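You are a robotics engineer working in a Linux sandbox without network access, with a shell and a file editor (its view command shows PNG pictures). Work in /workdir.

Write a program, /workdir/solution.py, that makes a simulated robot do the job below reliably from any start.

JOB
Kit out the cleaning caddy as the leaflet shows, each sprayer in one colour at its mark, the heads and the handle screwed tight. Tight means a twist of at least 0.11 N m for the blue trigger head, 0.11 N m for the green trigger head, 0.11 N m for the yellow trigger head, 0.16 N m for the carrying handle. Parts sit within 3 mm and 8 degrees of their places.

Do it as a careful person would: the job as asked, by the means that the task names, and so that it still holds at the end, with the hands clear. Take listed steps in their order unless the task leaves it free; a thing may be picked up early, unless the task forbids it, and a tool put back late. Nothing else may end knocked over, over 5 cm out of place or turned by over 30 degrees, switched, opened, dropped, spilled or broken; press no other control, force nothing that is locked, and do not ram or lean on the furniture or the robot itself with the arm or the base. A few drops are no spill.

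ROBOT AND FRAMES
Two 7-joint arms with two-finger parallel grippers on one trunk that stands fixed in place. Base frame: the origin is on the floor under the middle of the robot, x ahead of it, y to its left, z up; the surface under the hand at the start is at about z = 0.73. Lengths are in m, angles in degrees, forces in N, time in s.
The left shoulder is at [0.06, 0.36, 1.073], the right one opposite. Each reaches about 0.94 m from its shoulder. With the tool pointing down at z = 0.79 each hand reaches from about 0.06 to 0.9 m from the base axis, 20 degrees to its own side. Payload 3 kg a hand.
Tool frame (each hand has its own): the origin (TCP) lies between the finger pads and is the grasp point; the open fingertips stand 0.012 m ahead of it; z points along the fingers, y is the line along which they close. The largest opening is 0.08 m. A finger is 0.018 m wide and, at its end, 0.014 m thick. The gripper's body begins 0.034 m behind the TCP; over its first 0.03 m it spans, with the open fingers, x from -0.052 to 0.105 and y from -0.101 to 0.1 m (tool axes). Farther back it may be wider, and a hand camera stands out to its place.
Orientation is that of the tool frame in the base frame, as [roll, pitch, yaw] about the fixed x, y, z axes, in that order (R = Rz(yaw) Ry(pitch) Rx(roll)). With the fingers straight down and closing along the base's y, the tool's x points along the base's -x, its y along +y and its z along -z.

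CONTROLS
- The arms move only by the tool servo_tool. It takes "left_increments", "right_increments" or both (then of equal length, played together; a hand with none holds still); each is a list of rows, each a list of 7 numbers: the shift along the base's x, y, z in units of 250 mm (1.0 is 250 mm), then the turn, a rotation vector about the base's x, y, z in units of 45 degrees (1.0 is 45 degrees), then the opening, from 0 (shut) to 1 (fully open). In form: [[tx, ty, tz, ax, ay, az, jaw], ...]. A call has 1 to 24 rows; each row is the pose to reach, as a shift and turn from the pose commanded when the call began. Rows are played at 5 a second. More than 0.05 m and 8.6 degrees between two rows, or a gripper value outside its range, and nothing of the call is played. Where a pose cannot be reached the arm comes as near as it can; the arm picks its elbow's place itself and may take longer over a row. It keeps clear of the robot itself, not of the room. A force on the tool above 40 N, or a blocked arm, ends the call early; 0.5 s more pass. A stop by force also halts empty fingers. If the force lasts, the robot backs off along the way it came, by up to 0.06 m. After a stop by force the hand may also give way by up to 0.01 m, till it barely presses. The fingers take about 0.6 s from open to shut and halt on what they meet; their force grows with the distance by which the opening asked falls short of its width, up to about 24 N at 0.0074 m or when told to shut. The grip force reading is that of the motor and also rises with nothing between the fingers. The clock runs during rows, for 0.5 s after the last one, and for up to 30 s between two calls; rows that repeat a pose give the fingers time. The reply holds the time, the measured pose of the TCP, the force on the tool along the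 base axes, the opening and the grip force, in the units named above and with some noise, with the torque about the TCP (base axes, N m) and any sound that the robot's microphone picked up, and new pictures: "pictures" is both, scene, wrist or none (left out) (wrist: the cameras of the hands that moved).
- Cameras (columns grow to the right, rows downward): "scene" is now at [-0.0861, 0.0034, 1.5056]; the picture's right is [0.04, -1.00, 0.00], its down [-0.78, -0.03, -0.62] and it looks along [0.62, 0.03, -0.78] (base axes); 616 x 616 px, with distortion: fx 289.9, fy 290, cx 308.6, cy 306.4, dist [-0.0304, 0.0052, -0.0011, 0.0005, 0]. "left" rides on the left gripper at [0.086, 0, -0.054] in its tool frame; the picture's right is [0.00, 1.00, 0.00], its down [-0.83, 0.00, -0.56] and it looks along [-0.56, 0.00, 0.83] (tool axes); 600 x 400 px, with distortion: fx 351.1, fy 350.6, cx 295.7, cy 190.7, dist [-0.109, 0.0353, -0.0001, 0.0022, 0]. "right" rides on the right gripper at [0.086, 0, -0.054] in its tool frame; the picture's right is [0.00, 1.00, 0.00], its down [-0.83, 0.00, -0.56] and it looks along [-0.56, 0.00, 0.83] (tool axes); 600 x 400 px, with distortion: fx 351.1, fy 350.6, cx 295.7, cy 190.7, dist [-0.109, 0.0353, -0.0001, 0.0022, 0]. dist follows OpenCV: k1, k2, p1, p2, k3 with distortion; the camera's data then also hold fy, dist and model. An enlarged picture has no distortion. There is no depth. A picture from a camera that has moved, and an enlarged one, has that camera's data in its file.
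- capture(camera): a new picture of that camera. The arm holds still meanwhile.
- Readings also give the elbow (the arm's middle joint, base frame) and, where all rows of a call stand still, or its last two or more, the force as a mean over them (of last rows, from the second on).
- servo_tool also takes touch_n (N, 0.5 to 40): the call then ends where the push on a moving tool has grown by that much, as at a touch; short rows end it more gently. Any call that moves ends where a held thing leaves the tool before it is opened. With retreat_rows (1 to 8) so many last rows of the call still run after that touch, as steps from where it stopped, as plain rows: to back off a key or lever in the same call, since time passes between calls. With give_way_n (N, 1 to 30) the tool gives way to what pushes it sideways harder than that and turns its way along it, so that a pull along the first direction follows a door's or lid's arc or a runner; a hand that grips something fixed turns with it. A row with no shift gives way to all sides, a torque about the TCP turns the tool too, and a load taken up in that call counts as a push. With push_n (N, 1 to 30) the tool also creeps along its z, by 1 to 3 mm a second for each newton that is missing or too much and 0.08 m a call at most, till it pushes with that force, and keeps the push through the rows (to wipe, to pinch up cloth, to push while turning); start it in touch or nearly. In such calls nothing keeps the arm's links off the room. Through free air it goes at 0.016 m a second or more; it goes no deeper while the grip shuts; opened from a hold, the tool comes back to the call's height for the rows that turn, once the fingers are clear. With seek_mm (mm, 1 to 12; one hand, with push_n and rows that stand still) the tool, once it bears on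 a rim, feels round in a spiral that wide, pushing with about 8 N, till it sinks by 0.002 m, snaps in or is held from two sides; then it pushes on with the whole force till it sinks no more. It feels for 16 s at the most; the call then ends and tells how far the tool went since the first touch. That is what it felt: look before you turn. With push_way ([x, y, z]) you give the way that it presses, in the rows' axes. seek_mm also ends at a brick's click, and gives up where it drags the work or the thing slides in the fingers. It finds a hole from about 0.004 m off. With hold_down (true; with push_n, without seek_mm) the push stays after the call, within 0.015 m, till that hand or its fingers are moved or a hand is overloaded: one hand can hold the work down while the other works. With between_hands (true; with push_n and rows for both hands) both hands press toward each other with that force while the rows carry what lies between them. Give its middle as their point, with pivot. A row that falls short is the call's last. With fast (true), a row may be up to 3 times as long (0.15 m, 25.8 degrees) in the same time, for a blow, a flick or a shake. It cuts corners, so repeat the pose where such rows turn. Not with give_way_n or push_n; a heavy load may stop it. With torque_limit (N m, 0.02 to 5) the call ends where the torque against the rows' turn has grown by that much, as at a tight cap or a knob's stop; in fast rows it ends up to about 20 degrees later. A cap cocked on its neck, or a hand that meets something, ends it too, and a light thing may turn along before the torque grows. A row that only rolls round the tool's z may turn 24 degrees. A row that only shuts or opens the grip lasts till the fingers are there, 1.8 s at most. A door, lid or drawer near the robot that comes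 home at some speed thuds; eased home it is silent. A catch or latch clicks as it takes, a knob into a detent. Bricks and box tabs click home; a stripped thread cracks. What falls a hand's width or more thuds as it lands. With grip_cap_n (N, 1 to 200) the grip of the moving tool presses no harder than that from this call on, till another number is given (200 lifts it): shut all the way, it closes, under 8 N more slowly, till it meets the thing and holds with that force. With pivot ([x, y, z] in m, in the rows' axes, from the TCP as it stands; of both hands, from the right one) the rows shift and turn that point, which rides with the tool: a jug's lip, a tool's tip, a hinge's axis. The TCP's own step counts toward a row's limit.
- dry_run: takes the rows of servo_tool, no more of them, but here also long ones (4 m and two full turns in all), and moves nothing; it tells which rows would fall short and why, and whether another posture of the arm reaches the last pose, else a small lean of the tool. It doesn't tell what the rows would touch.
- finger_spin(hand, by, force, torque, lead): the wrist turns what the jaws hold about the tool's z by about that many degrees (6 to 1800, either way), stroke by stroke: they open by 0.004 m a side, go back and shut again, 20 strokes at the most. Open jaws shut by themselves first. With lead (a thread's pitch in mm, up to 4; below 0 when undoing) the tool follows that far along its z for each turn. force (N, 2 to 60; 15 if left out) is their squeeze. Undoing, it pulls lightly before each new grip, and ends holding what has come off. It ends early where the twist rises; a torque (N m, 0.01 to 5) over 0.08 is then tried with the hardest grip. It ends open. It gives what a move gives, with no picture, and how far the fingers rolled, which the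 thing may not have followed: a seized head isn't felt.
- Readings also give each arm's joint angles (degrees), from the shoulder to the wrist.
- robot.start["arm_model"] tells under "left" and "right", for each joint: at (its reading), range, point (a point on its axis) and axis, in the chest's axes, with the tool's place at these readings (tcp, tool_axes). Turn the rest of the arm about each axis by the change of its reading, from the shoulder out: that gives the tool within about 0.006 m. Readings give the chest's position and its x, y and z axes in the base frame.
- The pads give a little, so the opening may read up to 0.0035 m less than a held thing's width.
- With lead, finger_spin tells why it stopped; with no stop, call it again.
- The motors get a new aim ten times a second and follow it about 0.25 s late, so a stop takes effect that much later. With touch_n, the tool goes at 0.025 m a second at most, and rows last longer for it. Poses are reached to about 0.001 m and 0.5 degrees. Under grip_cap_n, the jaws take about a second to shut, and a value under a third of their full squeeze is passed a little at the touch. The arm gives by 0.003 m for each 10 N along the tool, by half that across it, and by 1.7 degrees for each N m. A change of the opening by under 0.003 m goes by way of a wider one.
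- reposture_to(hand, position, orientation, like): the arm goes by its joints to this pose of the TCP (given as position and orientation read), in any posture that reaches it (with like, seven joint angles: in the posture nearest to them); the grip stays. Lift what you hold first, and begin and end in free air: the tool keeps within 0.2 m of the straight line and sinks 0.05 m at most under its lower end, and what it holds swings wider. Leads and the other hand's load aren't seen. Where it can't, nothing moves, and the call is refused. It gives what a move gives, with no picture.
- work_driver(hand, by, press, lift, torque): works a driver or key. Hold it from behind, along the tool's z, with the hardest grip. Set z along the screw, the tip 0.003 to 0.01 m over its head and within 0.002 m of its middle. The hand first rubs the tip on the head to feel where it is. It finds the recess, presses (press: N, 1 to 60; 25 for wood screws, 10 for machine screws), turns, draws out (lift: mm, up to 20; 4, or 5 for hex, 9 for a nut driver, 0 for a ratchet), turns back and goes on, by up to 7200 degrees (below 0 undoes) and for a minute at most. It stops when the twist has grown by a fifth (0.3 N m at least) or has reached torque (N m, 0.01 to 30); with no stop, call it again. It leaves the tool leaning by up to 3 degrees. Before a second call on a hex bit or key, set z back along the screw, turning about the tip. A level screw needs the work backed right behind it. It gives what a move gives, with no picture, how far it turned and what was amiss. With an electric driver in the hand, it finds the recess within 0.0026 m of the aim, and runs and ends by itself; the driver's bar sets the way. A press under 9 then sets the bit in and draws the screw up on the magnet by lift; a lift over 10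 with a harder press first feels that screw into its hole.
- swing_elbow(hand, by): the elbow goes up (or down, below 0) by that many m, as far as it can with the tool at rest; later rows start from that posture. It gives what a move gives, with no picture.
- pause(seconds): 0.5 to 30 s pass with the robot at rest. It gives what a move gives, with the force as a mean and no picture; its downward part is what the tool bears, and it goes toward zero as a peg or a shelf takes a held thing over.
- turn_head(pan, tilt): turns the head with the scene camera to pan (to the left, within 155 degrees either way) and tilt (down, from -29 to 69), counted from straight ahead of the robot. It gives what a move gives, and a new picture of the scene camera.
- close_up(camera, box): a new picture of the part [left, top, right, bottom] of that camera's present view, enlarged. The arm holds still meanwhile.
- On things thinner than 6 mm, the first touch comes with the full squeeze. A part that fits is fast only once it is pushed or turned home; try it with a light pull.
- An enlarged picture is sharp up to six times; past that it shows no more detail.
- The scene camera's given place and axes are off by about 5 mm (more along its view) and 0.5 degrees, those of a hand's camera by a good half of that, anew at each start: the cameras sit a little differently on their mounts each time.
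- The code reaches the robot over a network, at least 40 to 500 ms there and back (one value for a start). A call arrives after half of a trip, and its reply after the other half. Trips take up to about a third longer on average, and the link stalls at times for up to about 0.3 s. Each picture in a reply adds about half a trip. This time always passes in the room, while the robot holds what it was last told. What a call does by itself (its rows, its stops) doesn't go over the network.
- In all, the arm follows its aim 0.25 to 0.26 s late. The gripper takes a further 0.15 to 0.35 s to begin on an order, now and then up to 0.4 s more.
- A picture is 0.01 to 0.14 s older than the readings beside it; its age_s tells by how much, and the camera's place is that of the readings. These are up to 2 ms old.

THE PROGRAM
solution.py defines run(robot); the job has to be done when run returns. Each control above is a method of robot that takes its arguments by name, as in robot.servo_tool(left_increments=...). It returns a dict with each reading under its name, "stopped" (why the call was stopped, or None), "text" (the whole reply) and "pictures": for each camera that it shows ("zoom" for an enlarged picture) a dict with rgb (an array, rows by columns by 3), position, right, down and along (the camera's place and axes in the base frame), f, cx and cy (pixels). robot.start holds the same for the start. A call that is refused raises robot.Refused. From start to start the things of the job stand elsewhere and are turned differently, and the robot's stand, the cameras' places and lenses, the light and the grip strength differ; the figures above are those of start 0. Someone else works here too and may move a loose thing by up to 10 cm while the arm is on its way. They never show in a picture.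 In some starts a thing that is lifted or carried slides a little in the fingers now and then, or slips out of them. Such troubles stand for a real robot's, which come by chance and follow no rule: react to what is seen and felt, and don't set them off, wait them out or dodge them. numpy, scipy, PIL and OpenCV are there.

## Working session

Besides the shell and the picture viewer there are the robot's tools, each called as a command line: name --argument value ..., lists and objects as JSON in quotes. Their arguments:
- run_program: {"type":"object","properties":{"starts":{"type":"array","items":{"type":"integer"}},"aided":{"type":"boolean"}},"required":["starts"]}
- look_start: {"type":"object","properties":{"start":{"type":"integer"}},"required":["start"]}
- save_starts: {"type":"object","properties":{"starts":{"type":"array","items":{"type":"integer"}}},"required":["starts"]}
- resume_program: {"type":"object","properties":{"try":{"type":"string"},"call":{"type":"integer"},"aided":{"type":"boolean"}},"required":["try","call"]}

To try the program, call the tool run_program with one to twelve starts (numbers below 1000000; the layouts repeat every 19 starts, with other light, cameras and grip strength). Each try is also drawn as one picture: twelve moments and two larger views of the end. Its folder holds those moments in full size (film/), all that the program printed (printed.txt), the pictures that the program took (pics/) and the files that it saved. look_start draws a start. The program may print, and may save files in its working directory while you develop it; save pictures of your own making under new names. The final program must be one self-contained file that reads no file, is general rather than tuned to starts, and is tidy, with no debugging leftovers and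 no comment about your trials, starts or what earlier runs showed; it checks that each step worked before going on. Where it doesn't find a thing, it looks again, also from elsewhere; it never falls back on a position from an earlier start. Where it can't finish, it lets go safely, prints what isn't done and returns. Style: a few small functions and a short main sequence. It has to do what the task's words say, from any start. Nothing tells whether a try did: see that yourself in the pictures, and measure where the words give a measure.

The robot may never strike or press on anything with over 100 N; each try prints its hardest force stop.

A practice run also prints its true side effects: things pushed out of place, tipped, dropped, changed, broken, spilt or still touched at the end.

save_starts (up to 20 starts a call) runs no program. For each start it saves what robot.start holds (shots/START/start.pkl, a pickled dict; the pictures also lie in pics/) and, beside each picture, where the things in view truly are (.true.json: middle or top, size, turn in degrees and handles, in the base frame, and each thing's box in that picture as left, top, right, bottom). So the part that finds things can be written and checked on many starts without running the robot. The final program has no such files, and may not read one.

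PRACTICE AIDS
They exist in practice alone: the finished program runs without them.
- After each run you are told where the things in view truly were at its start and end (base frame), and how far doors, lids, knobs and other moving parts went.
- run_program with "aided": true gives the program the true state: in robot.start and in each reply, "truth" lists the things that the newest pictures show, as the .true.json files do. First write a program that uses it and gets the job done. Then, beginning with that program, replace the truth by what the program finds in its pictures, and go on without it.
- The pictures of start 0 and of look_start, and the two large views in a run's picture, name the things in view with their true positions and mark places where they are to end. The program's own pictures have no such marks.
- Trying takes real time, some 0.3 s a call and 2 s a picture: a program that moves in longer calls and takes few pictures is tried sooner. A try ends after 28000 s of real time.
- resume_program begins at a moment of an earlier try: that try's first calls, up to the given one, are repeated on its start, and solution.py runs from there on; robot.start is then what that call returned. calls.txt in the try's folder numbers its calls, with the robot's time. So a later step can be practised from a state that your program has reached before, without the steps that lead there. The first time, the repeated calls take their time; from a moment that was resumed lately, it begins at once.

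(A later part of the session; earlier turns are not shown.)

```bash
cd /workdir; cat src/e_work.py; cat src/z_debug.py
```

```text
# ---------------------------------------------------------------- choosing a grasp

Plan = namedtuple("Plan", "cost part arm hold pick place site")  # without a hold, the part is pushed
LEANS = (0, 12, -12, 24, -24, 34, -34, 44, -44, -50, 55)


def grasp(cell, pose, hold, yaw, lean):
    """The aim for a hold: the fingertips reach no further down the part than upright ones, nor to the floor."""
    axis = pose[:3, 2]
    slant = np.degrees(np.arccos(np.clip(-tool_frame([0, 0, 0, yaw, lean])[:3, 2] @ axis, -1, 1)))
    point = carry(pose, hold.point) + (tip_depth(slant) - tip_depth(0)) * axis
    up = across(UP, axis) if abs(axis[2]) < 0.7 else UP
    point += up / up[2] * max(cell.floor(point) + tip_depth(lean) + 0.0015 - point[2], 0) * (not hold.back)
    return backed(np.r_[point, yaw, lean], hold.back)


def laps(aim):
    return [aim + [0, 0, 0, lap, 0] for lap in (-360, 0, 360) if abs(aim[3] + lap) < 280]


def grasps(cell, pose, hold, lean):
    """The aims with this lean whose fingers close as the hold needs."""
    if hold.way is None:
        first = heading(pose[:, 2]) if tilt_of(pose) > 6 else yaw_of(pose)
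        yaws = [yaw for yaw in first + np.arange(0, 360, 15) if abs(frame(yaw=yaw)[:, 1] @ pose[:, 2]) < 0.14]
    else:
        yaws = [heading(pose[:, hold.way]) + side for side in (-90, 90) if abs(pose[2, hold.way]) < 0.4]
    aims = [grasp(cell, pose, hold, wrap(yaw + hold.skew), lean) for yaw in yaws]
    point = carry(pose, hold.point)
    return [lap for aim in aims if np.linalg.norm(aim[:3] - point) < 0.011 + hold.back for lap in laps(aim)]


def placings(grip, goals):
    """Each goal with each aim that has a part there which sits in the hand as grip says."""
    for site in goals:
        tool = site.pose @ np.linalg.inv(grip)
        if abs(tool[2, 1]) < 0.4 and tool[2, 2] < -0.17:
            yield from ((site, aim) for aim in laps(aim_of(tool, 0)))


def lean_cost(lean):
    return (abs(lean) / 14) ** 1.5 / 2


def strain(arm, part, site, hold, aim, cloud):
    """How awkward it is to hold the part at a site with this aim and to lift it away (inf: impossible)."""
    way = way_up(raised(aim, part.lift(site)), 0.1, TABLE + 0.16 + part.shape.top)
    cost = max(arm.posture(point)[1] for point in [aim, *way]) + 10 * arm.avoids(aim)
    if cost == np.inf or aim[2] - tip_depth(aim[4]) < TABLE - 0.004:
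        return np.inf
    gaps = np.min([arm.gaps(point, hold.opening, cloud) for point in (aim, way[0])], axis=0)
    if abs(aim[4]) > 3 and gaps.min() >= 0.004:
        grip = np.linalg.inv(tool_frame(aim)) @ site.pose
        leaning_on = 0 if site.carrier else max(0.006 - part_gap(part, site.pose, cloud), 0)
        gaps = np.r_[gaps, leaning_on + min(part_gap(part, tool_frame(point) @ grip, cloud)
                                            for point in np.linspace(*way[:2], 6)[1:])]
    return np.inf if gaps.min() < 0.004 else cost + np.sum(np.maximum(2.2 - gaps / 0.01, 0) ** 2)


def plan_move(cell, part, start, goals, leans=LEANS, skews=(0,), without=None):
    """The easiest way to take the part from start to one of the goals, or None."""
    best, cloud, known = Plan(np.inf, *[None] * 6), cell.cloud(part, without), {}
    itself, around = carry(start.pose, part.shape.cloud), lru_cache(None)(lambda site: nearby(cloud, site.middle))
    holds = [(hold, 0) for hold in part.kind.holds]
    if goals and not goals[0].carrier and not start.standing:
        holds += [(hold, 2) for hold in part.kind.more_holds]
    holds = [(hold._replace(skew=skew), extra + abs(skew) / 10) for skew in skews for hold, extra in holds]

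    def cost_at(arm, site, hold, aim):
        key = (arm, hold.opening, *np.round(aim * [1000, 1000, 1000, 1, 1]))
        if key not in known:
            known[key] = strain(arm, part, site, hold, aim, around(site))
        return known[key]

    for lean, (hold, extra) in itertools.product(leans, holds):
        picks = grasps(cell, start.pose, hold, lean) if lean_cost(lean) + extra < best.cost else []
        for pick, arm in itertools.product(picks, cell.arms):
            cost = lean_cost(lean) + extra + abs(pick[3] - arm.aim[3]) / 200 + 0.7 * (arm.aim[1] * arm.outwards > 0.42)
            if cost >= best.cost or cost + cost_at(arm, start, hold, pick) >= best.cost:
                continue
            if (extra or start.fallen) and arm.gaps(pick, hold.opening - 0.002, itself).min() < 0.001:
                continue
            cost, tool = cost + cost_at(arm, start, hold, pick), tool_frame(pick)
            squared = part.squared(start.pose, hold, tool[:3, 1])
            if hold.skew:
                cost += 500 * max(cell.overlap(part, squared) - cell.overlap(part, start.pose), 0)
            for site, place in placings(np.linalg.inv(tool) @ squared, goals):
                total = cost + lean_cost(place[4]) + abs(place[3] - pick[3]) / 200 + min(tilt_of(site.pose), 30) / 8
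                if total < best.cost and total + cost_at(arm, site, hold, place) < best.cost:
                    best = Plan(total + cost_at(arm, site, hold, place), part, arm, hold, pick, place, site)
    return best if best.arm else None


def spare_sites(cell, part, *tilts):
    """Places with room to put the part down, righted until one of these tilts is left."""
    cloud, sites = cell.cloud(part), []
    spots = box(np.arange(0.32, 0.73, 0.04), np.arange(-0.44, 0.45, 0.04), [TABLE])
    merit = np.minimum(cdist(spots[:, :2], cloud[:, :2]).min(1), 0.14)
    merit -= 0.1 * np.linalg.norm(spots - (0.48, part.pose[1, 3] / 2, TABLE), axis=1)
    for _ in range(5):
        spot = spots[merit.argmax()]
        merit[np.linalg.norm(spots - spot, axis=1) < 0.15] = -np.inf
        for tilt, yaw in itertools.product(set(tilts), range(0, 360, 30)):
            pose = frame(yaw=yaw) @ swung(part.pose, np.zeros(3), part.pose[:3, 2], UP, tilt)
            corners = carry(pose, part.shape.corners)
            sites.append(part.at(frame(spot - [*corners[:, :2].mean(0), corners[:, 2].min()]) @ pose))
    return [site for site in sites if part_gap(part, site.pose, cloud) > 0.02]


def goals_of(cell, part):
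    """Where the part should go next: to its entry, unless it first has to be stood up on the table."""
    steady = part.kind.steady
    if part.fallen and steady is not None:
        return spare_sites(cell, part, 0, steady / 2, steady)
    return part.alike(part.entry)


def stopovers(cell, part):
    """Where the part can be put for a while, lying or standing as it does now."""
    if part.spares and not part.fallen:
        return part.spares
    sites = spare_sites(cell, part, tilt_of(part.pose) if part.fallen else 0)
    return [site for k, site in enumerate(sites)
            if all(part.shape.apart(site.pose, earlier.pose) > 0.002 for earlier in sites[max(k - 11, 0):k])]


def plan_stopover(cell, part):
    """A move of the part to a place from which it can go on."""
    goals, plans = goals_of(cell, part), []
    for site in stopovers(cell, part):
        if len(plans) < 8 and (plan := plan_move(cell, part, part, part.alike(site))):
            if onward := plan_move(cell, part, site, goals):
                plans.append(plan._replace(cost=plan.cost + onward.cost))
    return min(plans, key=lambda plan: plan.cost, default=None)


def plan_clearing(cell, part, site, decisive):
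    """A move of a neighbour away from the site; if decisive, of one that alone keeps the hand from there."""
    def distance(thing):
        return cdist(carry(thing.pose, thing.shape.cloud)[:, :2], site.middle[None, :2]).min()

    rack = cell.rack
    if not rack.spares:  # the rack is no part of the caddy, so it is shifted only a little
        rack.spares = [rack.at(frame(shift) @ rack.pose) for shift in lathe((0.033, 0), sides=8)]
    for other in sorted(cell.others(part), key=distance):
        if not isinstance(other, Part) or other.carrier or any(t.carrier is other for t in cell.others()):
            continue
        if distance(other) > 0.2 or decisive and not plan_move(cell, part, site, [site], without=other):
            continue
        for spare in sorted(stopovers(cell, other), key=lambda s: -min(distance(s), 0.2)):
            if distance(spare) > distance(other) + 0.01 and part_gap(other, spare.pose, cell.cloud(other)) > 0.008:
                if plan := plan_move(cell, other, other, [spare] if other is rack else other.alike(spare)):
                    return plan
    return None


def slides(cell, part):
    """Where the part has room to slide or swing to, the most open places first, each with the point to push at."""
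    cloud, heights = nearby(cell.cloud(part), part.middle), carry(part.pose, part.shape.corners)[:, 2]
    walls, tall = (cloud[cloud[:, 2] > height] for height in (heights.min() + 0.003, heights.min() + 0.04))
    least, options = min(part_gap(part, part.pose, walls) - 0.002, 0.003), []
    paths = [(part.middle, [frame(0.005 * step * way) for step in range(1, 49)]) for way in lathe((1, 0), sides=16)]
    for ends, way in itertools.product(((0.15, 0.7), (0.85, 0.3)), (-5, 5)) if part.fallen else ():
        point, pivot = carry(part.pose, np.outer(ends, part.shape.top * UP))
        paths.append((point, [frame(pivot, way * step) @ frame(-pivot) for step in range(1, 13)]))
    for point, path in paths:
        for step, change in enumerate(path, 1):
            site = part.at(change @ part.pose)
            gap = part_gap(part, site.pose, walls)
            if gap < least or (abs(site.middle[:2] - (0.55, 0)) > (0.33, 0.58)).any():
                break
            if step in (6, 12, 18, 24, 36, 48):
                room = cdist(site.middle[None, :2], tall[:, :2]).min(initial=0.13) + gap - step / 1500
                options.append((room, site, point, carry(change, point) - point))
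    return [option[1:] for option in sorted(options, key=lambda option: -option[0])]


def plan_push(cell, part, site, point, shift):
    """The easiest way for the shut fingers to bring the part to a site by shifting this point of it."""
    itself, cloud = carry(part.pose, part.shape.cloud), nearby(cell.cloud(part), point + shift / 2)
    offsets, best = itself - point, None
    behind = -offsets[abs(offsets @ np.cross(UP, unit(shift))) < 0.018] @ unit(shift)
    start = point - (behind.max() + 0.021) * unit(shift)
    depths = {max(z, itself[:, 2].min() + 0.003) for z in (part.middle[2] - 0.008, itself[:, 2].max() - 0.012)}
    for lean, yaw, depth, arm in itertools.product((0, 24, -24, 44, -44, 60), range(-180, 181, 20), depths, cell.arms):
        first = np.r_[start[:2], depth + tip_depth(lean), yaw, lean]
        line = np.linspace(first, first + np.r_[shift + 0.01 * unit(shift), 0, 0], 7)
        cost = lean_cost(lean) + max(arm.posture(aim)[1] for aim in line) + 10 * arm.avoids(first)
        if cost < (best.cost if best else np.inf) and arm.gaps(first, 0, itself).min() > 0.003:
            if all(arm.gaps(aim, 0, cloud).min() > 0.0025 for aim in line):
                best = Plan(cost, part, arm, None, first, line[-1], site)
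    return best


def plan_raking(cell, part):
    """A push that brings the part into the open, if possible so far that it can be grasped."""
    options = slides(cell, part)
    helpful = (option for option in options if plan_move(cell, part, option[0], option[:1], leans=(0, 24, -24)))
    return next(filter(None, (plan_push(cell, part, *option) for option in itertools.chain(helpful, options))), None)


def plan_detour(cell, part):
    """A move that brings the part nearer to being mounted, where it cannot go on directly."""
    site = part if plan_move(cell, part, part.entry, [part.entry]) else part.entry
    if site is part and plan_move(cell, part, part, [part]):
        plan = plan_stopover(cell, part)
    else:
        plan = plan_clearing(cell, part, site, decisive=True)
    if not plan and site is part and not part.carrier:
        sites = [alike for spare in stopovers(cell, part) for alike in part.alike(spare)]
        plan = plan_move(cell, part, part, sites, skews=(20, -20, 40, -40, 60, -60)) or plan_raking(cell, part)
    if plan := plan or plan_clearing(cell, part, site, decisive=False):
        return plan
    raise Impasse(f"there is no room to grasp the {part.name}")


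# ---------------------------------------------------------------- picking and placing

def take(cell, plan):
    """Grasp the part, by what the hand's camera shows on the way down."""
    arm, hold, part, planned = plan.arm, plan.hold, plan.part, plan.part.pose

    def aim():
        return grasp(cell, part.pose, hold, plan.pick[3] + yaw_of(part.pose @ np.linalg.inv(planned)), plan.pick[4])

    arm.opening = hold.opening
    cell.travel(arm, backed(aim(), 0.045), look=True)
    view = arm.view()
    for thing in dict.fromkeys((part.ground, part)):
        cell.confirm(thing, view, 0.01)
    cell.look_around(view, part.middle, part.ground)
    met = arm.move(backed(aim(), 0.045), aim(), step=0.005, touch_n=6, look=True)
    if not met or np.linalg.norm((arm.aim - aim())[:3]) < 0.003:
        cell.confirm(part, arm.view(), 0.007 if part.fallen else 0.003)
        arm.play(arm.rest(0.0))
    if abs(arm.read("opening") - hold.width) > 0.004:
        arm.barred.append(arm.aim)
        cell.missing.append(part)
        raise Trouble(f"the {part.name} could not be grasped")
    part.pose = part.squared(part.pose, hold, arm.pose[:3, 1])
    part.rest_on(arm)
    part.place[1, 3] -= carry(part.place, hold.point)[1]
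    arm.held, part.hold = part, hold


def let_go(arm, look=False):
    """Open the fingers and draw them back."""
    arm.held = None
    arm.play(arm.rest(min(arm.read("opening") + 0.014, 0.08)))
    arm.move(raised(arm.aim, 0.004), backed(raised(arm.aim, 0.004), 0.042), step=0.02, look=look)


def gauge(cell, arm):
    """Measure how the held part sits in the fingers: as before, unless the picture shows that it has slid."""
    part, view, closing = arm.held, arm.view(), arm.pose[:3, 1]
    axis, others = across(part.pose[:3, 2] - 0.01 * arm.pose[:3, 2], closing), cell.others(part)
    about = frame(arm.pose[:3, 3], axes=np.c_[np.cross(closing, axis), closing, axis])
    best, spin = part.at(part.pose), 0.3 if part.hold.way else 8
    quality = fit(best, [view], others, (2, 0.3, 0, 1, 3, spin), about)
    for swing in (0, -8, 8, -16, 16):
        if quality < 0.7 or not swing:
            slid = part.at(about @ nudge(np.r_[0, 0, 0, 0, swing, 0]) @ np.linalg.inv(about) @ part.pose)
            better = measure(slid, view, others, (3, 0.3, 4, 2, 5, spin), (12, 0, 18, 5, 12, 0), about) - 0.06
            if better > quality:
                best, quality = slid, better
    if quality > 0.35:
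        part.pose = part.shape.spun_like(best.pose, part.pose)


def holding(arm, site, yaw):
    """The aim, near this yaw, at which the held part is just over the site."""
    part = arm.held
    aim = aim_of(site.pose @ np.linalg.inv(part.place), yaw)
    aim[:3] += (site.pose - tool_frame(aim) @ part.place)[:3, 3]
< truncated lines 277-361 >
...ose - site.pose)[:3, 3] * 1000, tilt_of(part.pose), wrap(yaw_of(part.pose) - yaw_of(site.pose)))
    if quality < 0.3 or not part.sits(site):
        cell.missing.append(part)
        raise Trouble(f"the {part.name} does not seem to be seated")
    part.place = upright
    fit(part, [view], others, (1, 1, 0, 0, 0, 5), reach=REACH[1:])


def fetch(cell, plan):
    """Fetch the part and let it down at the plan's site, still holding it."""
    arm, lift = plan.arm, plan.part.lift(plan.part)
    take(cell, plan)
    cell.travel(arm, backed(holding(arm, plan.site, plan.place[3]), 0.03), raised(arm.aim, lift), look=True)
    lower(cell, arm, plan.site)


def push(cell, plan):
    """Push the part along with the fingertips, gently, and leave it to be looked for."""
    arm, part = plan.arm, plan.part
    arm.opening = 0.001
    cell.travel(arm, backed(plan.pick, 0.045))
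    cell.missing.append(part)
    if arm.move(plan.pick, step=0.005, touch_n=4) or arm.move(plan.place, step=0.005, touch_n=4):
        arm.barred.append(plan.pick)
    gone = unit(plan.place[:3] - plan.pick[:3]) * np.linalg.norm((arm.aim - plan.pick)[:2])
    part.pose = frame(gone) @ part.pose
    arm.move(backed(arm.aim - np.r_[0.004 * unit(gone), 0, 0], 0.045), step=0.01)


# ---------------------------------------------------------------- screwing

def stroke(arm, part):
    """Turn the part as far as the wrist goes, slowly toward the thread's end; tell whether it stopped."""
    lowest, left = arm.lowest_yaw(), part.thread.turn - part.turned
    start, stopped = arm.aim[3], None
    for yaw, pace in ((max(lowest, start - left + 40), 15), (lowest, 4 if left > -60 else 8)):
        if yaw < arm.aim[3] - 0.5 and not stopped:
            stopped = arm.play(arm.stretch(np.r_[arm.aim[:3], yaw, 0], turn=pace), push_n=4, torque_limit=0.12)
    part.wind(start - arm.aim[3])
    return stopped


def regrasp(arm, part):
    """Let go, turn the hand back by half a turn above the part, and grasp it again."""
    width = arm.read("opening")
    again = np.r_[carry(part.pose, part.hold.point), arm.aim[3] + 180, 0]
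    rows = arm.rest(width + 0.028) + arm.stretch(raised(again, 0.03) - [0, 0, 0, 180, 0]) + arm.rest()
    rows += arm.stretch(raised(again, 0.03), turn=22.5) + arm.rest() + arm.stretch(again, 0.015) + arm.rest(0.0)
    if arm.play(rows) or abs(arm.read("opening") - width) > 0.003:
        raise Trouble(f"the {part.name} could not be grasped again")


def tighten(arm, part):
    """Turn on in small steps until the twist is ample, if possible with the part square; tell whether it came to be."""
    twists = [0, 0]
    while len(twists) < 12:
        arm.play(arm.stretch(np.r_[arm.aim[:3], arm.aim[3] - 2.5, 0]) + arm.rest())
        twists.append(arm.read("ft_torque")[2])
        part.wind(2.5)
        if np.mean(twists[-2:]) > part.thread.twist * (1 if part.turned > part.thread.turn - 1.5 else 1.6):
            note("tightened", part.name, part.turned, twists)
            return True
        if len(twists) > 4 and max(twists[-3:]) < 0.06:
            break
    note("not tightened", part.name, part.turned, twists)
    return False


def screw(cell, part):
    """Turn the part that sits on its thread down it, half a turn to a stroke, until it is tight."""
    arm = part.carrier
    if arm in cell.arms and (abs(arm.aim[4]) > 2.5 or np.linalg.norm((arm.pose - part.pose)[:2, 3]) > 0.003):
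        release(cell, arm, part, part.entry)
    if part.carrier not in cell.arms:
        plan = plan_move(cell, part, part, [part], leans=[0])
        if plan is None:
            raise Impasse(f"no hand can turn the {part.name}")
        take(cell, plan)
    arm, arm.held = part.carrier, None
    part.rest_on(part.seat.carrier)
    arm.play(arm.stretch(np.r_[arm.aim[:4], 0]), push_n=4)
    while part.turned < part.thread.turn + 400:
        if stroke(arm, part) and tighten(arm, part):
            return release(cell, arm, part, part.seat)
        if arm.aim[3] < arm.lowest_yaw() + 90:
            regrasp(arm, part)
    raise Impasse(f"the thread of the {part.name} does not take")


# ---------------------------------------------------------------- the job

def choose(cell, todo):
    """The plan for the next move."""
    plans = []
    for part in sorted(todo, key=lambda part: not part.fallen):
        if plan := plan_move(cell, part, part, goals_of(cell, part)):
            plans.append(plan)
            if plan.cost < 4 or part.fallen or todo is cell.steps[-1]:
                return plan
        elif part.fallen:
            return plan_detour(cell, part)
    return min(plans, key=lambda plan: plan.cost) if plans else plan_detour(cell, todo[0])


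def advance(cell, todo):
    """Mount one of these parts, or make way for one."""
    recover(cell)
    part = next((part for part in todo if part.carrier is part.seat.carrier), None)
    if part is None:
        plan = choose(cell, todo)
        part = plan.part
        note("plan", part.name, plan.arm.side, plan.cost, plan.hold and plan.hold.width, plan.pick, plan.place, tilt_of(part.pose), tilt_of(plan.site.pose), plan.site.carrier and plan.site.carrier.name)
        if not plan.hold:
            return push(cell, plan)
        fetch(cell, plan)
        if not (part.thread and plan.site.carrier):
            release(cell, plan.arm, part, plan.site)
        if plan.site.ground is not cell.caddy:
            return
    if part.thread:
        screw(cell, part)
    part.place = part.shape.spun_like(part.place, part.seat.place)
    todo.remove(part)


def put_aside(cell, arm):
    """Put the held part down wherever that is easiest."""
    part, cloud = arm.held, cell.cloud(arm.held)
    sites = [alike for site in part.spares for alike in part.alike(site)]
    sites += spare_sites(cell, part, 0, min(part.kind.steady or 0, tilt_of(part.pose)), tilt_of(part.pose))
    cost, site, aim = min(((strain(arm, part, site, part.hold, aim, cloud) + lean_cost(aim[4]) + tilt_of(site.pose) / 4
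                            + abs(aim[3] - arm.aim[3]) / 100 + 20 * (not site.carrier), site, aim)
                           for site, aim in placings(part.place, sites)), key=lambda option: option[0])
    if cost == np.inf:
        raise Impasse(f"there is no room to put the {part.name} down")
    cell.travel(arm, backed(holding(arm, site, aim[3]), 0.1), look=True)
    lower(cell, arm, site)
    release(cell, arm, part, site)


def recover(cell):
    """After a setback: find what has gone missing, and empty the hands safely."""
    for arm in cell.arms:
        if arm.held and not arm.grips():
            arm.held.rest_on(None)
            cell.missing.append(arm.held)
            arm.held = None
        if not arm.held and arm.opening == 0:
            let_go(arm)
        if abs(arm.read("joint angles")[0]) > 100:
            cell.park(arm)
            arm.unwind()
    while cell.missing or any(arm.held for arm in cell.arms):
        if cell.missing:
            cell.find(cell.missing[0])
        else:
            put_aside(cell, next(arm for arm in cell.arms if arm.held))


def persist(step, *arguments):
    """Try a step until it goes through without a setback."""
    for _ in range(8):
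        try:
            return step(*arguments)
        except Trouble as trouble:
            print(f"Setback: {trouble}.")
            note("SETBACK", trouble)
    raise Impasse("too many setbacks")


def work(cell):
    """Take the leaflet's steps in their order."""
    persist(cell.survey)
    for todo in cell.steps:
        for _ in range(len(todo) + 10):
            if todo:
                persist(advance, cell, todo)
        if todo:
            raise Impasse(f"the {todo[0].name} cannot be brought to its place")


def withdraw(cell):
    """Set down what a hand still holds, and take both hands clear."""
    for arm in cell.arms:
        if arm.held and arm.grips():
            arm.move(raised(arm.aim, TABLE - arm.aim[2]), step=0.005, touch_n=3)
        if arm.opening == 0:
            let_go(arm)
        cell.park(arm)


def run(robot):
    cell = Cell(robot)
    try:
        work(cell)
    except Impasse as trouble:
        print(f"Stopped: {trouble}. Not done: {', '.join(part.name for step in cell.steps for part in step)}.")
    withdraw(cell)


# ======== development only
import pickle, time, traceback
np.set_printoptions(precision=2, suppress=True, linewidth=200)
_S = dict(n=0, clock=0, truth={})
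def _fmt(a):
    if isinstance(a, (float, np.floating)): return f"{a:.2f}"
    if isinstance(a, (tuple, list)): return "(" + " ".join(_fmt(x) for x in a) + ")"
    return str(a)
def note(*a):
    with open("log.txt", "a") as f: f.write(f"[{_S['n']} {_S['clock']:.0f}] " + " ".join(_fmt(x) for x in a) + "\n")
def _err(thing):
    key = thing.name.replace(" bottle", "-banded bottle") if "tube" not in thing.name else "dip tube"
    T = [t for t in _S["truth"].get("now", []) if key in t["name"]]
    if not T: return ""
    mid = (thing.shape.corners.max(0) + thing.shape.corners.min(0)) / 2
    if "caddy" in key: mid[2] = 0.021
    c = carry(thing.pose, mid); t = min(T, key=lambda t: np.linalg.norm(c - t["centre"]))
    y = wrap(yaw_of(thing.pose) - t["yaw"], thing.shape.period) if thing.shape.period else 0
    return f"ERR {((c - t['centre']) * 1000).round(1)} yaw {y:.1f} tilt {tilt_of(thing.pose):.1f}/{t['tilt']}"
_fit, _search, _run, _shows = fit, search, run, Cell.shows
def fit(thing, views, others, slack=STANDING, about=None, reach=REACH):
    a = thing.pose; q = _fit(thing, views, others, slack, about, reach)
    note("  fit", thing.name, len(views), "q", q, "d", ((thing.pose - a)[:3, 3] * 1000).round(1), _err(thing), views[0].mount if len(slack) > 6 else "")
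    with open("fits.pkl", "ab") as f:
        pickle.dump(dict(n=_S["n"], name=thing.name, start=a, end=thing.pose, slack=slack, about=about, reach=reach, q=q, views=[(v.call, v.mount, [x.pose for x in v.fingers]) for v in views], others=[(o.name, o.pose) for o in others]), f)
    return q
def search(thing, views, others, area, *a):
    s = _search(thing, views, others, area, *a); note("  search", thing.name, len(views), [a for a, b in s]); return s
def _shows2(self, thing, view):
    s = _shows(self, thing, view); note("  shows", thing.name, s); return s
Cell.shows = _shows2
_vinit = View.__init__
def _vinit2(self, picture, *a, **k):
    _vinit(self, picture, *a, **k); self.call = picture.get("call", 0)
View.__init__ = _vinit2
class _Spy:
    def __init__(s, robot):
        s.robot, s.start, s.Refused = robot, robot.start, robot.Refused
        pickle.dump(dict(robot.start), open("call0000.pkl", "wb"))
    def __getattr__(s, name):
        def call(**k):
            r = getattr(s.robot, name)(**k); _S["n"] += 1; _S["clock"] = r.get("clock", _S["clock"])
            if r.get("truth"): _S["truth"]["now"] = r["truth"]
            side = "left" if "left_increments" in k else "right" if "right_increments" in k else None
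            for p in r.get("pictures", {}).values(): p["call"] = _S["n"]
            keep = dict(r); keep["args"] = (name, k)
            keep["pictures"] = {c: {**p, "rgb": cv2.imencode(".png", p["rgb"])[1]} for c, p in r.get("pictures", {}).items()}
            pickle.dump(keep, open(f"call{_S['n']:04d}.pkl", "wb"))
            if side:
                extra = [l for l in r["text"].split("\n") if not l.startswith(("left", "right", "chest", "head", "clock", "stopped in", "stops so"))]
                note(side[0].upper(), len(k[side + "_increments"]), {a: b for a, b in k.items() if a in ("touch_n", "push_n", "seek_mm")} or "", "p", r[side + "_position"], "o", r[side + "_orientation"], "F", r[side + "_force"], "Tz", r[side + "_ft_torque"][2], "w", f'{r[side + "_opening"]*1000:.1f}', "q", [int(x) for x in r[side + "_joint angles"]], (r["stopped"] or "")[15:80], extra or "")
            return r
        return call
_fmt0 = _fmt
def _fmt(a):
    if isinstance(a, list) and len(a) == 3 and all(isinstance(x, float) for x in a): return str(a).replace(" ", "")
    return _fmt0(a)
RESUME = None; STEPS = range(9)
_advance, _survey = advance, Cell.survey
def _save(cell):
    nm = lambda c: None if c is None else c.side if isinstance(c, Arm) else c.name
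    pickle.dump(dict(things={t.name: {**{k: v for k, v in vars(t).items() if k in ("place", "turned")}, "carrier": nm(t.carrier)} for t in cell.loose + cell.tubes},
                     todo=[p.name for s in cell.steps for p in s],
                     arms={a.side: {k: getattr(a, k) for k in ("sent", "aim", "opening", "mount")} for a in cell.arms}), open(f"state{_S['n']:04d}.pkl", "wb"))
def advance(cell, todo):
    _save(cell); note("ADVANCE"); return _advance(cell, todo)
def _survey2(cell):
    cell.steps = [s if i in STEPS else [] for i, s in enumerate(cell.steps)]
    if not RESUME: return _survey(cell)
    st = pickle.load(open(f"/workdir/runs/{RESUME[0]}/state{RESUME[1]:04d}.pkl", "rb")); _S["n"] = RESUME[1]
    by = {t.name: t for t in cell.loose + cell.tubes}; by[None] = None
    for name, d in st["things"].items():
        vars(by[name]).update({**d, "carrier": by[d["carrier"]]})
    for s in cell.steps: s[:] = [p for p in s if p.name in st["todo"]]
    for a in cell.arms: vars(a).update(st["arms"][a.side])
Cell.survey = _survey2
def run(robot):
    if RESUME:
        robot.start.update({k: v for k, v in pickle.load(open(f"/workdir/runs/{RESUME[0]}/call0000.pkl", "rb")).items() if k not in robot.start})
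    t = time.process_time()
    try: _run(_Spy(robot))
    except Exception: note(traceback.format_exc()); print(traceback.format_exc()[-600:])
    note("cpu", time.process_time() - t)
DROPS = 0
_travel = Cell.travel
def _travel2(self, arm, goal, *first, look=False):
    if "rng" not in _S:
        _S["rng"] = np.random.default_rng(int(abs(self.robot.start["pictures"].get("scene", dict(f=1))["f"]) * 1e4) + int(abs(self.robot.start["left_position"][0]) * 1e4))
        _S["drop"] = list(_S["rng"].choice(KINDS, DROPS, replace=False)); _S["skip"] = {k: _S["rng"].integers(3) if k in ("bottle", "ring", "tube", "head") and KINDS.count(k) == 1 else 0 for k in KINDS}; _S["done"] = set()
    kind = arm.held and ("tube" if "tube" in arm.held.name else arm.held.name.split()[-1])
    if first and kind in _S["drop"] and arm.held.name not in _S["done"]:
        _S["skip"][kind] -= 1
        if _S["skip"][kind] < 0:
            _S["drop"].remove(kind); _S["done"].add(arm.held.name)
            def play(rows, look=False, **o):
                del arm.play
                k = _S["rng"].integers(3, max(4, len(rows) - 5)); w = min(arm.read("opening") + 0.012, 0.08)
                note("HARNESS", arm.held.name, k, len(rows), rows[k][:5])
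                arm.play(rows[:k] + [np.r_[r[:5], w] for r in rows[k:k + 4]]); arm.play(arm.rest(0.0))
                return "test drop"
            arm.play = play
    return _travel(self, arm, goal, *first, look=look)
Cell.travel = _travel2
KINDS = ["bottle", "ring", "tube", "head", "handle", "brush", "pumice", "funnel"]
```

```bash
cd /workdir; sed -n 270,365p src/e_work.py
```

```text
def holding(arm, site, yaw):
    """The aim, near this yaw, at which the held part is just over the site."""
    part = arm.held
    aim = aim_of(site.pose @ np.linalg.inv(part.place), yaw)
    aim[:3] += (site.pose - tool_frame(aim) @ part.place)[:3, 3]
    return raised(aim, part.lift(site))


def line_up(cell, arm, site):
    """The aim that has the held part just over the site, by what the camera shows of both."""
    part, base = arm.held, site.carrier
    gauge(cell, arm)
    if base:
        cell.confirm(base.ground, arm.view(), 0.012)
    if base and base.carrier:
        fit(base, [arm.view()], cell.others(base), (1, 1, 0, 0, 0, 1), reach=REACH[1:])
    aim = holding(arm, site, arm.aim[3])
    seated = raised(aim, part.hold.short - part.lift(site))
    if arm.posture(seated)[1] == np.inf or arm.gaps(seated, arm.read("opening"), cell.cloud(part)).min() < -0.004:
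        raise Trouble(f"the {part.name} has slid too far in the fingers")
    return aim


def head_for(arm, aim):
    """Waypoints to an aim close ahead: onto the line of its fingers, then along it."""
    return backed(aim, max((aim - arm.aim)[:3] @ tool_frame(aim)[:3, 2], 0)), aim


def approach(cell, arm, site):
    """Bring the held part down to just over the site; return the aim that centres it there."""
    for _ in range(4):
        aim = line_up(cell, arm, site)
        if np.linalg.norm((aim - arm.aim)[:3]) < 0.003 and np.abs(aim - arm.aim)[3:].max() < 2:
            return aim
        if arm.move(*head_for(arm, aim), step=0.01, touch_n=5, look=True):
            arm.move(backed(raised(arm.aim, 0.005), 0.012), look=True)
        check_grip(arm)
    raise Trouble(f"the {arm.held.name} cannot be lined up")


def check_grip(arm):
    if not arm.grips():
        raise Trouble(f"the {arm.held.name} has slipped out")


def insert(cell, arm, site):
    """Let the held part down until it bears; feel for the way in where it bears too early."""
    part = arm.held

    def is_in():
        check_grip(arm)
        note("miss", part.name, (part.pose - site.pose)[:3, 3] * 1000)
        return (part.pose - site.pose)[2, 3] - part.hold.short < (0.005 if part.thread else 0.003)

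    for _ in range(3):
        above = approach(cell, arm, site)
        arm.move(above, raised(above, part.hold.short - part.lift(site) - 0.003), step=0.005, touch_n=4)
        if not is_in():
            arm.play(arm.rest() * 2, push_n=6, seek_mm=3, push_way=[0, 0, -1])
        if not is_in():
            gauge(cell, arm)
        if is_in():
            return
        arm.move(raised(arm.aim, above[2] + 0.01 - arm.aim[2]), look=True)
    raise Trouble(f"the {part.name} does not go in")


def lower(cell, arm, site):
    """Let the held part down at a site: into or onto another thing, or until it touches the table."""
    if site.carrier:
        insert(cell, arm, site)
    else:
        above = line_up(cell, arm, site)
        arm.move(*head_for(arm, above), raised(above, -arm.held.lift(site) - 0.01), step=0.005, touch_n=3)
        check_grip(arm)


def release(cell, arm, part, site):
    """Let go of the part and measure whether it sits at the site."""
    turn = yaw_of(np.linalg.inv(site.pose) @ part.pose)
    part.carrier, part.place = site.carrier, site.place @ frame(yaw=turn)
    let_go(arm, look=True)
    view, others, upright = arm.view(), cell.others(part), part.place
    if not site.carrier:
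        if not (site.standing and cell.spot(part, view)):
            cell.missing.append(part)
        return
    cell.spot(site.ground, view)
    quality = measure(part, view, others, (2, 2, 2, 2, 2, 10), (5, 5, 12, 10, 10, 10), doubt=0.35)
    note("settled", part.name, quality, (part.pose - site.pose)[:3, 3] * 1000, tilt_of(part.pose), wrap(yaw_of(part.pose) - yaw_of(site.pose)))
    if quality < 0.3 or not part.sits(site):
        cell.missing.append(part)
        raise Trouble(f"the {part.name} does not seem to be seated")
    part.place = upright
```

```bash
cd /workdir; cat src/c_arm.py
```

```text
# ---------------------------------------------------------------- the arms
# An aim is (x, y, z, yaw, lean): the fingers point down, turned by yaw about the vertical and
# leaning about the line along which they close, the camera's side rising with the lean.

FINGER = Shape((None, box((-9.5, 9.5), (0, 14.5), (12, -9))),
               (None, np.vstack([box((-9.5, 9.5), (4, 14.5), [-9]), box((-11, 11), (14, 27), (-24, -45))])))
HAND = Shape((None, np.vstack([box((-21, 21), (-101.5, 101.5), [-34]), box((-32, 32), (-103, 103), (-100, -250))])),
             (None, box((-53, 0), (-18, 18), (-44, -250))),
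             (None, [[x, y, z] for x, z in ((72, -62), (95, -48), (109, -68), (30, -88), (30, -250), (109, -250))
                     for y in (-14, 14)]),
             (None, lathe((46, -105), (46, -300), sides=12)))
CAMERA, SIGHT = np.array([0.086, 0, -0.054]), np.array([-0.56, 0, 0.83])
UPPER_ARM, FOREARM, WRIST_BACK, WRIST_ASIDE = 0.327, 0.393, 0.207, 0.088
# Balls that enclose wrist and forearm: how far each lies toward the elbow and to the side, and its radius.
WRIST = np.array([(0, 0, 0.075), *[(back, side * way, 0.064) for way in (-1, 1) for back, side in
                                   ((0, 0.07), (0.06, 0.075), (0.12, 0.06), (0.2, 0.03))]])


def tool_frame(aim):
    lean = cv2.Rodrigues(np.radians([0.0, aim[4], 0.0]))[0]
    return frame(aim[:3], aim[3]) @ frame(axes=lean * [-1, 1, -1])


def aim_of(pose, near_yaw):
    yaw = heading(pose[:, 1]) - 90
    return np.r_[pose[:3, 3], near_yaw + wrap(yaw - near_yaw), np.degrees(np.arctan2(pose[2, 0], -pose[2, 2]))]


def raised(aim, by):
    return aim + [0, 0, by, 0, 0]


def backed(aim, by):
    """The aim drawn back along the fingers."""
    return aim - np.r_[by * tool_frame(aim)[:3, 2], 0, 0]


def way_up(aim, back, height):
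    """Waypoints from an aim: back along the fingers, straight up to a height, and less leaning there."""
    out = backed(aim, back)
    top = raised(out, max(height - out[2], 0))
    return [aim, out, top, np.r_[top[:4], np.clip(top[4], -34, 34)]]


def sighting(target, distance, yaw, lean):
    """The aim from which the hand's camera has the target in the middle of its picture."""
    axes = tool_frame([0, 0, 0, yaw, lean])[:3, :3]
    return np.r_[target - axes @ (CAMERA + distance * SIGHT), yaw, lean]


class Arm:
    """One arm: its readings, its moves and its camera."""

    def __init__(self, robot, side):
        self.robot, self.side, self.reply = robot, side, robot.start
        model = robot.start["arm_model"][side]
        self.shoulder = np.array(robot.start["chest position"]) + model["point"][1]
        self.outwards = np.sign(self.shoulder[1])
        way = -np.sign(np.dot(model["axis"][6], model["tool_axes"][2]))
        self.roll_range = np.sort(way * np.array(model["range"][6]))
        self.sent, self.aim = self.pose, aim_of(self.pose, 0)
        self.opening, self.held, self.mount = 0.08, None, np.zeros(7)
        self.free_moves, self.barred = 0, []

    def read(self, name):
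        return np.array(self.reply[f"{self.side}_{name}"])

    @property
    def pose(self):
        axes = Rotation.from_euler("xyz", self.read("orientation"), degrees=True).as_matrix()
        return frame(self.read("position"), axes=axes)

    def grips(self):
        """Whether something is between the fingers; a very thin thing cannot be felt, and is taken to be."""
        return self.read("opening") > 0.004 or bool(self.held and self.held.hold.width < 0.004)

    def avoids(self, aim):
        """Whether a move to an aim like this one has gone wrong before."""
        return any((abs(aim - other) < (0.07, 0.07, 0.07, 20, 8)).all() for other in self.barred)

    def bearing(self, point):
        return heading(point[:2] - self.shoulder[:2])

    def lowest_yaw(self):
        """How far the hand can turn clockwise where it is."""
        return self.bearing(self.aim) + self.roll_range[0] + 30

    def posture(self, aim):
        """The middles of the wrist's balls with the elbow up, and how hard the aim is to reach (inf: not at all)."""
        axes = tool_frame(aim)[:3, :3]
        flange = aim[:3] - WRIST_BACK * axes[:, 2]
        aside = home = across(self.shoulder - flange, axes[:, 2])
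        for _ in range(2):
            wrist = flange + WRIST_ASIDE * aside
            span, out = np.linalg.norm(wrist - self.shoulder), unit(wrist - self.shoulder)
            dip = np.arccos(np.clip((FOREARM ** 2 + span ** 2 - UPPER_ARM ** 2) / (2 * FOREARM * span), -1, 1)) + 0.21
            forearm = np.cos(dip) * out - np.sin(dip) * across(UP, out)
            aside = across(0.3 * home + forearm * np.sign(forearm @ home), axes[:, 2])
        plain = aim[3] - self.bearing(wrist)
        roll = plain + wrap(np.degrees(np.arctan2(aside @ axes[:, 1], aside @ axes[:, 0])) - plain)
        bend = np.degrees(np.arctan2(-forearm @ aside, forearm @ axes[:, 2]))
        room = np.array([(0.71 - span) / 0.05, (span - 0.225) / 0.05, (bend + 22) / 25, (165 - bend) / 20,
                         (roll - self.roll_range[0] - 10) / 20, (self.roll_range[1] - 10 - roll) / 20,
                         (aim[1] * self.outwards + 0.35) / 0.2, (flange[0] - 0.06) / 0.06])
        self.debug = span, bend, roll
        balls = wrist + WRIST[:, :2] @ [-forearm, np.cross(axes[:, 2], aside)]
        return balls, np.inf if room.min() < 0 else 3 * np.sum(np.maximum(1 - room, 0) ** 2)

    def gaps(self, aim, opening, cloud):
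        """How far each piece of the hand, the wrist and the fingers stay from the table and the cloud."""
        tool, (balls, _) = tool_frame(aim), self.posture(aim)
        local = carry(np.linalg.inv(tool), cloud)
        gaps = [min(s.gap(local), carry(tool, s.corners)[:, 2].min() - TABLE) for s in HAND.solids]
        high = cloud[cloud[:, 2] > balls[:, 2].min() - 0.11]
        gaps.append((np.minimum(cdist(balls, high).min(1, initial=1), balls[:, 2] - TABLE) - WRIST[:, 2]).min())
        local = local[cloud[:, 2] > aim[2] - tip_depth(aim[4])]
        local[:, 1] = abs(local[:, 1]) - opening / 2
        return np.array(gaps + [min(s.gap(local) for s in FINGER.solids)])

    def fingers(self):
        return [Thing("finger", FINGER, self.pose @ frame(yaw=yaw) @ frame((0, self.read("opening") / 2, 0)))
                for yaw in (0, 180)]

    def view(self):
        """The picture of the hand's camera that came with the last move, else a new one."""
        if self.side not in self.reply.get("pictures", {}):
            self.reply = {**self.reply, "pictures": self.robot.capture(camera=self.side)["pictures"]}
        if "view" not in self.reply:
            self.reply = {**self.reply, "view": View(self.reply["pictures"][self.side], self.mount, self.fingers())}
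        return self.reply["view"]

    def stretch(self, aim, step=0.04, turn=7.5):
        """Rows (aims with the opening) from the present aim to this one, which becomes the present."""
        change = aim - self.aim
        count = int(np.ceil(max(np.linalg.norm(change[:3]) / step, np.hypot(*change[3:]) / turn, 1) - 1e-6))
        rows = [np.r_[self.aim + change * (i + 1) / count, self.opening] for i in range(count)]
        self.aim = np.array(aim, float)
        return rows

    def rest(self, opening=None):
        """A row that stands still, and one that then sets the opening."""
        rows = self.stretch(self.aim)
        if opening is not None:
            self.opening = opening
            rows += self.stretch(self.aim)
        return rows

    def play(self, rows, look=False, **options):
        """Run the rows, in as many calls as it takes; return why they were stopped, if they were."""
        rows = rows + rows[-1:] if look else rows
        while rows:
            table, previous = [], np.zeros(3)
            for row in rows[:24]:
                turn = Rotation.from_matrix(tool_frame(row)[:3, :3] @ self.sent[:3, :3].T).as_rotvec(degrees=True)
                turn = min(turn, turn - 360 * unit(turn), key=lambda v: np.linalg.norm(v - previous))
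                if table and np.linalg.norm(turn - previous) > 8.5 and np.linalg.norm(turn[:2]) > 0.01:
                    break
                table.append([*((row[:3] - self.sent[:3, 3]) / 0.25), *(turn / 45), row[5] / 0.08])
                previous = turn
            last, rows = rows[len(table) - 1], rows[len(table):]
            try:
                self.reply = self.robot.servo_tool(**{f"{self.side}_increments": np.array(table).tolist()},
                                                   pictures="wrist" if look and not rows else "none", **options)
            except self.robot.Refused as refusal:
                self.go_on_from(self.sent)
                raise Trouble(str(refusal)) from refusal
            stopped = self.follow(last, options, not rows)
            if stopped:
                return stopped
        return None

    def follow(self, last, options, finished):
        """Keep track of the pose that the arm is commanded to after a call that was to end at last."""
        stopped, pose, sent = self.reply["stopped"], self.pose, tool_frame(last)
        miss, twist = self.lag(sent)
        if stopped or "push_n" in options:
            self.free_moves = 0
        if stopped and "row's line" in stopped:
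            way = unit(sent[:3, 3] - self.sent[:3, 3])
            sent[:3, 3] += way * (miss @ way)
        elif not stopped and "push_n" in options and "seek_mm" not in options:
            sent[2, 3] = pose[2, 3] - 0.0003 * self.read("force")[2]
        elif stopped or "seek_mm" in options or np.linalg.norm(miss) > 0.008 or np.linalg.norm(twist) > 4:
            self.go_on_from(pose)
            return stopped or "the arm fell short"
        self.sent = sent
        if finished or stopped:
            self.aim = np.r_[sent[:3, 3], last[3:5]]
        return stopped

    def lag(self, sent):
        """The shift and the turn from this pose to the measured one."""
        pose = self.pose
        return (pose - sent)[:3, 3], Rotation.from_matrix(pose[:3, :3] @ sent[:3, :3].T).as_rotvec(degrees=True)

    def go_on_from(self, pose):
        roll = self.read("joint angles")[6] * self.outwards
        self.sent, self.aim, self.free_moves = pose, aim_of(pose, roll + self.bearing(pose[:3, 3])), 0

    def unwind(self):
        """Bring the joints back to their plain posture, leaving the hand where it is."""
        try:
            self.reply = self.robot.reposture_to(
                hand=self.side, position=self.read("position").tolist(), orientation=self.read("orientation").tolist(),
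                like=[0, 0, 0, 120, 0, 60, self.read("joint angles")[6].item()])
        except self.robot.Refused:
            return
        self.go_on_from(self.pose)

    def move(self, *aims, look=False, step=0.04, **options):
        """Go through the aims. The mean lag of such moves tells what a stop has left as the commanded pose."""
        rows = []
        for aim in aims:
            if np.abs(aim - self.aim).max() > 1e-5:
                rows += rows[-1:] + self.stretch(aim, step)
        stopped = self.play(rows or self.rest(), look, **options)
        if not stopped:
            self.free_moves = min(self.free_moves + 1, 4)
            miss, twist = np.array(self.lag(self.sent)) / self.free_moves
            self.sent = frame(self.sent[:3, 3] + miss, axes=cv2.Rodrigues(np.radians(twist))[0] @ self.sent[:3, :3])
        return stopped


def tip_depth(lean):
    """How far the fingertips reach below the grasp point."""
    return 0.012 * np.cos(np.radians(lean)) + 0.009 * abs(np.sin(np.radians(lean)))
```

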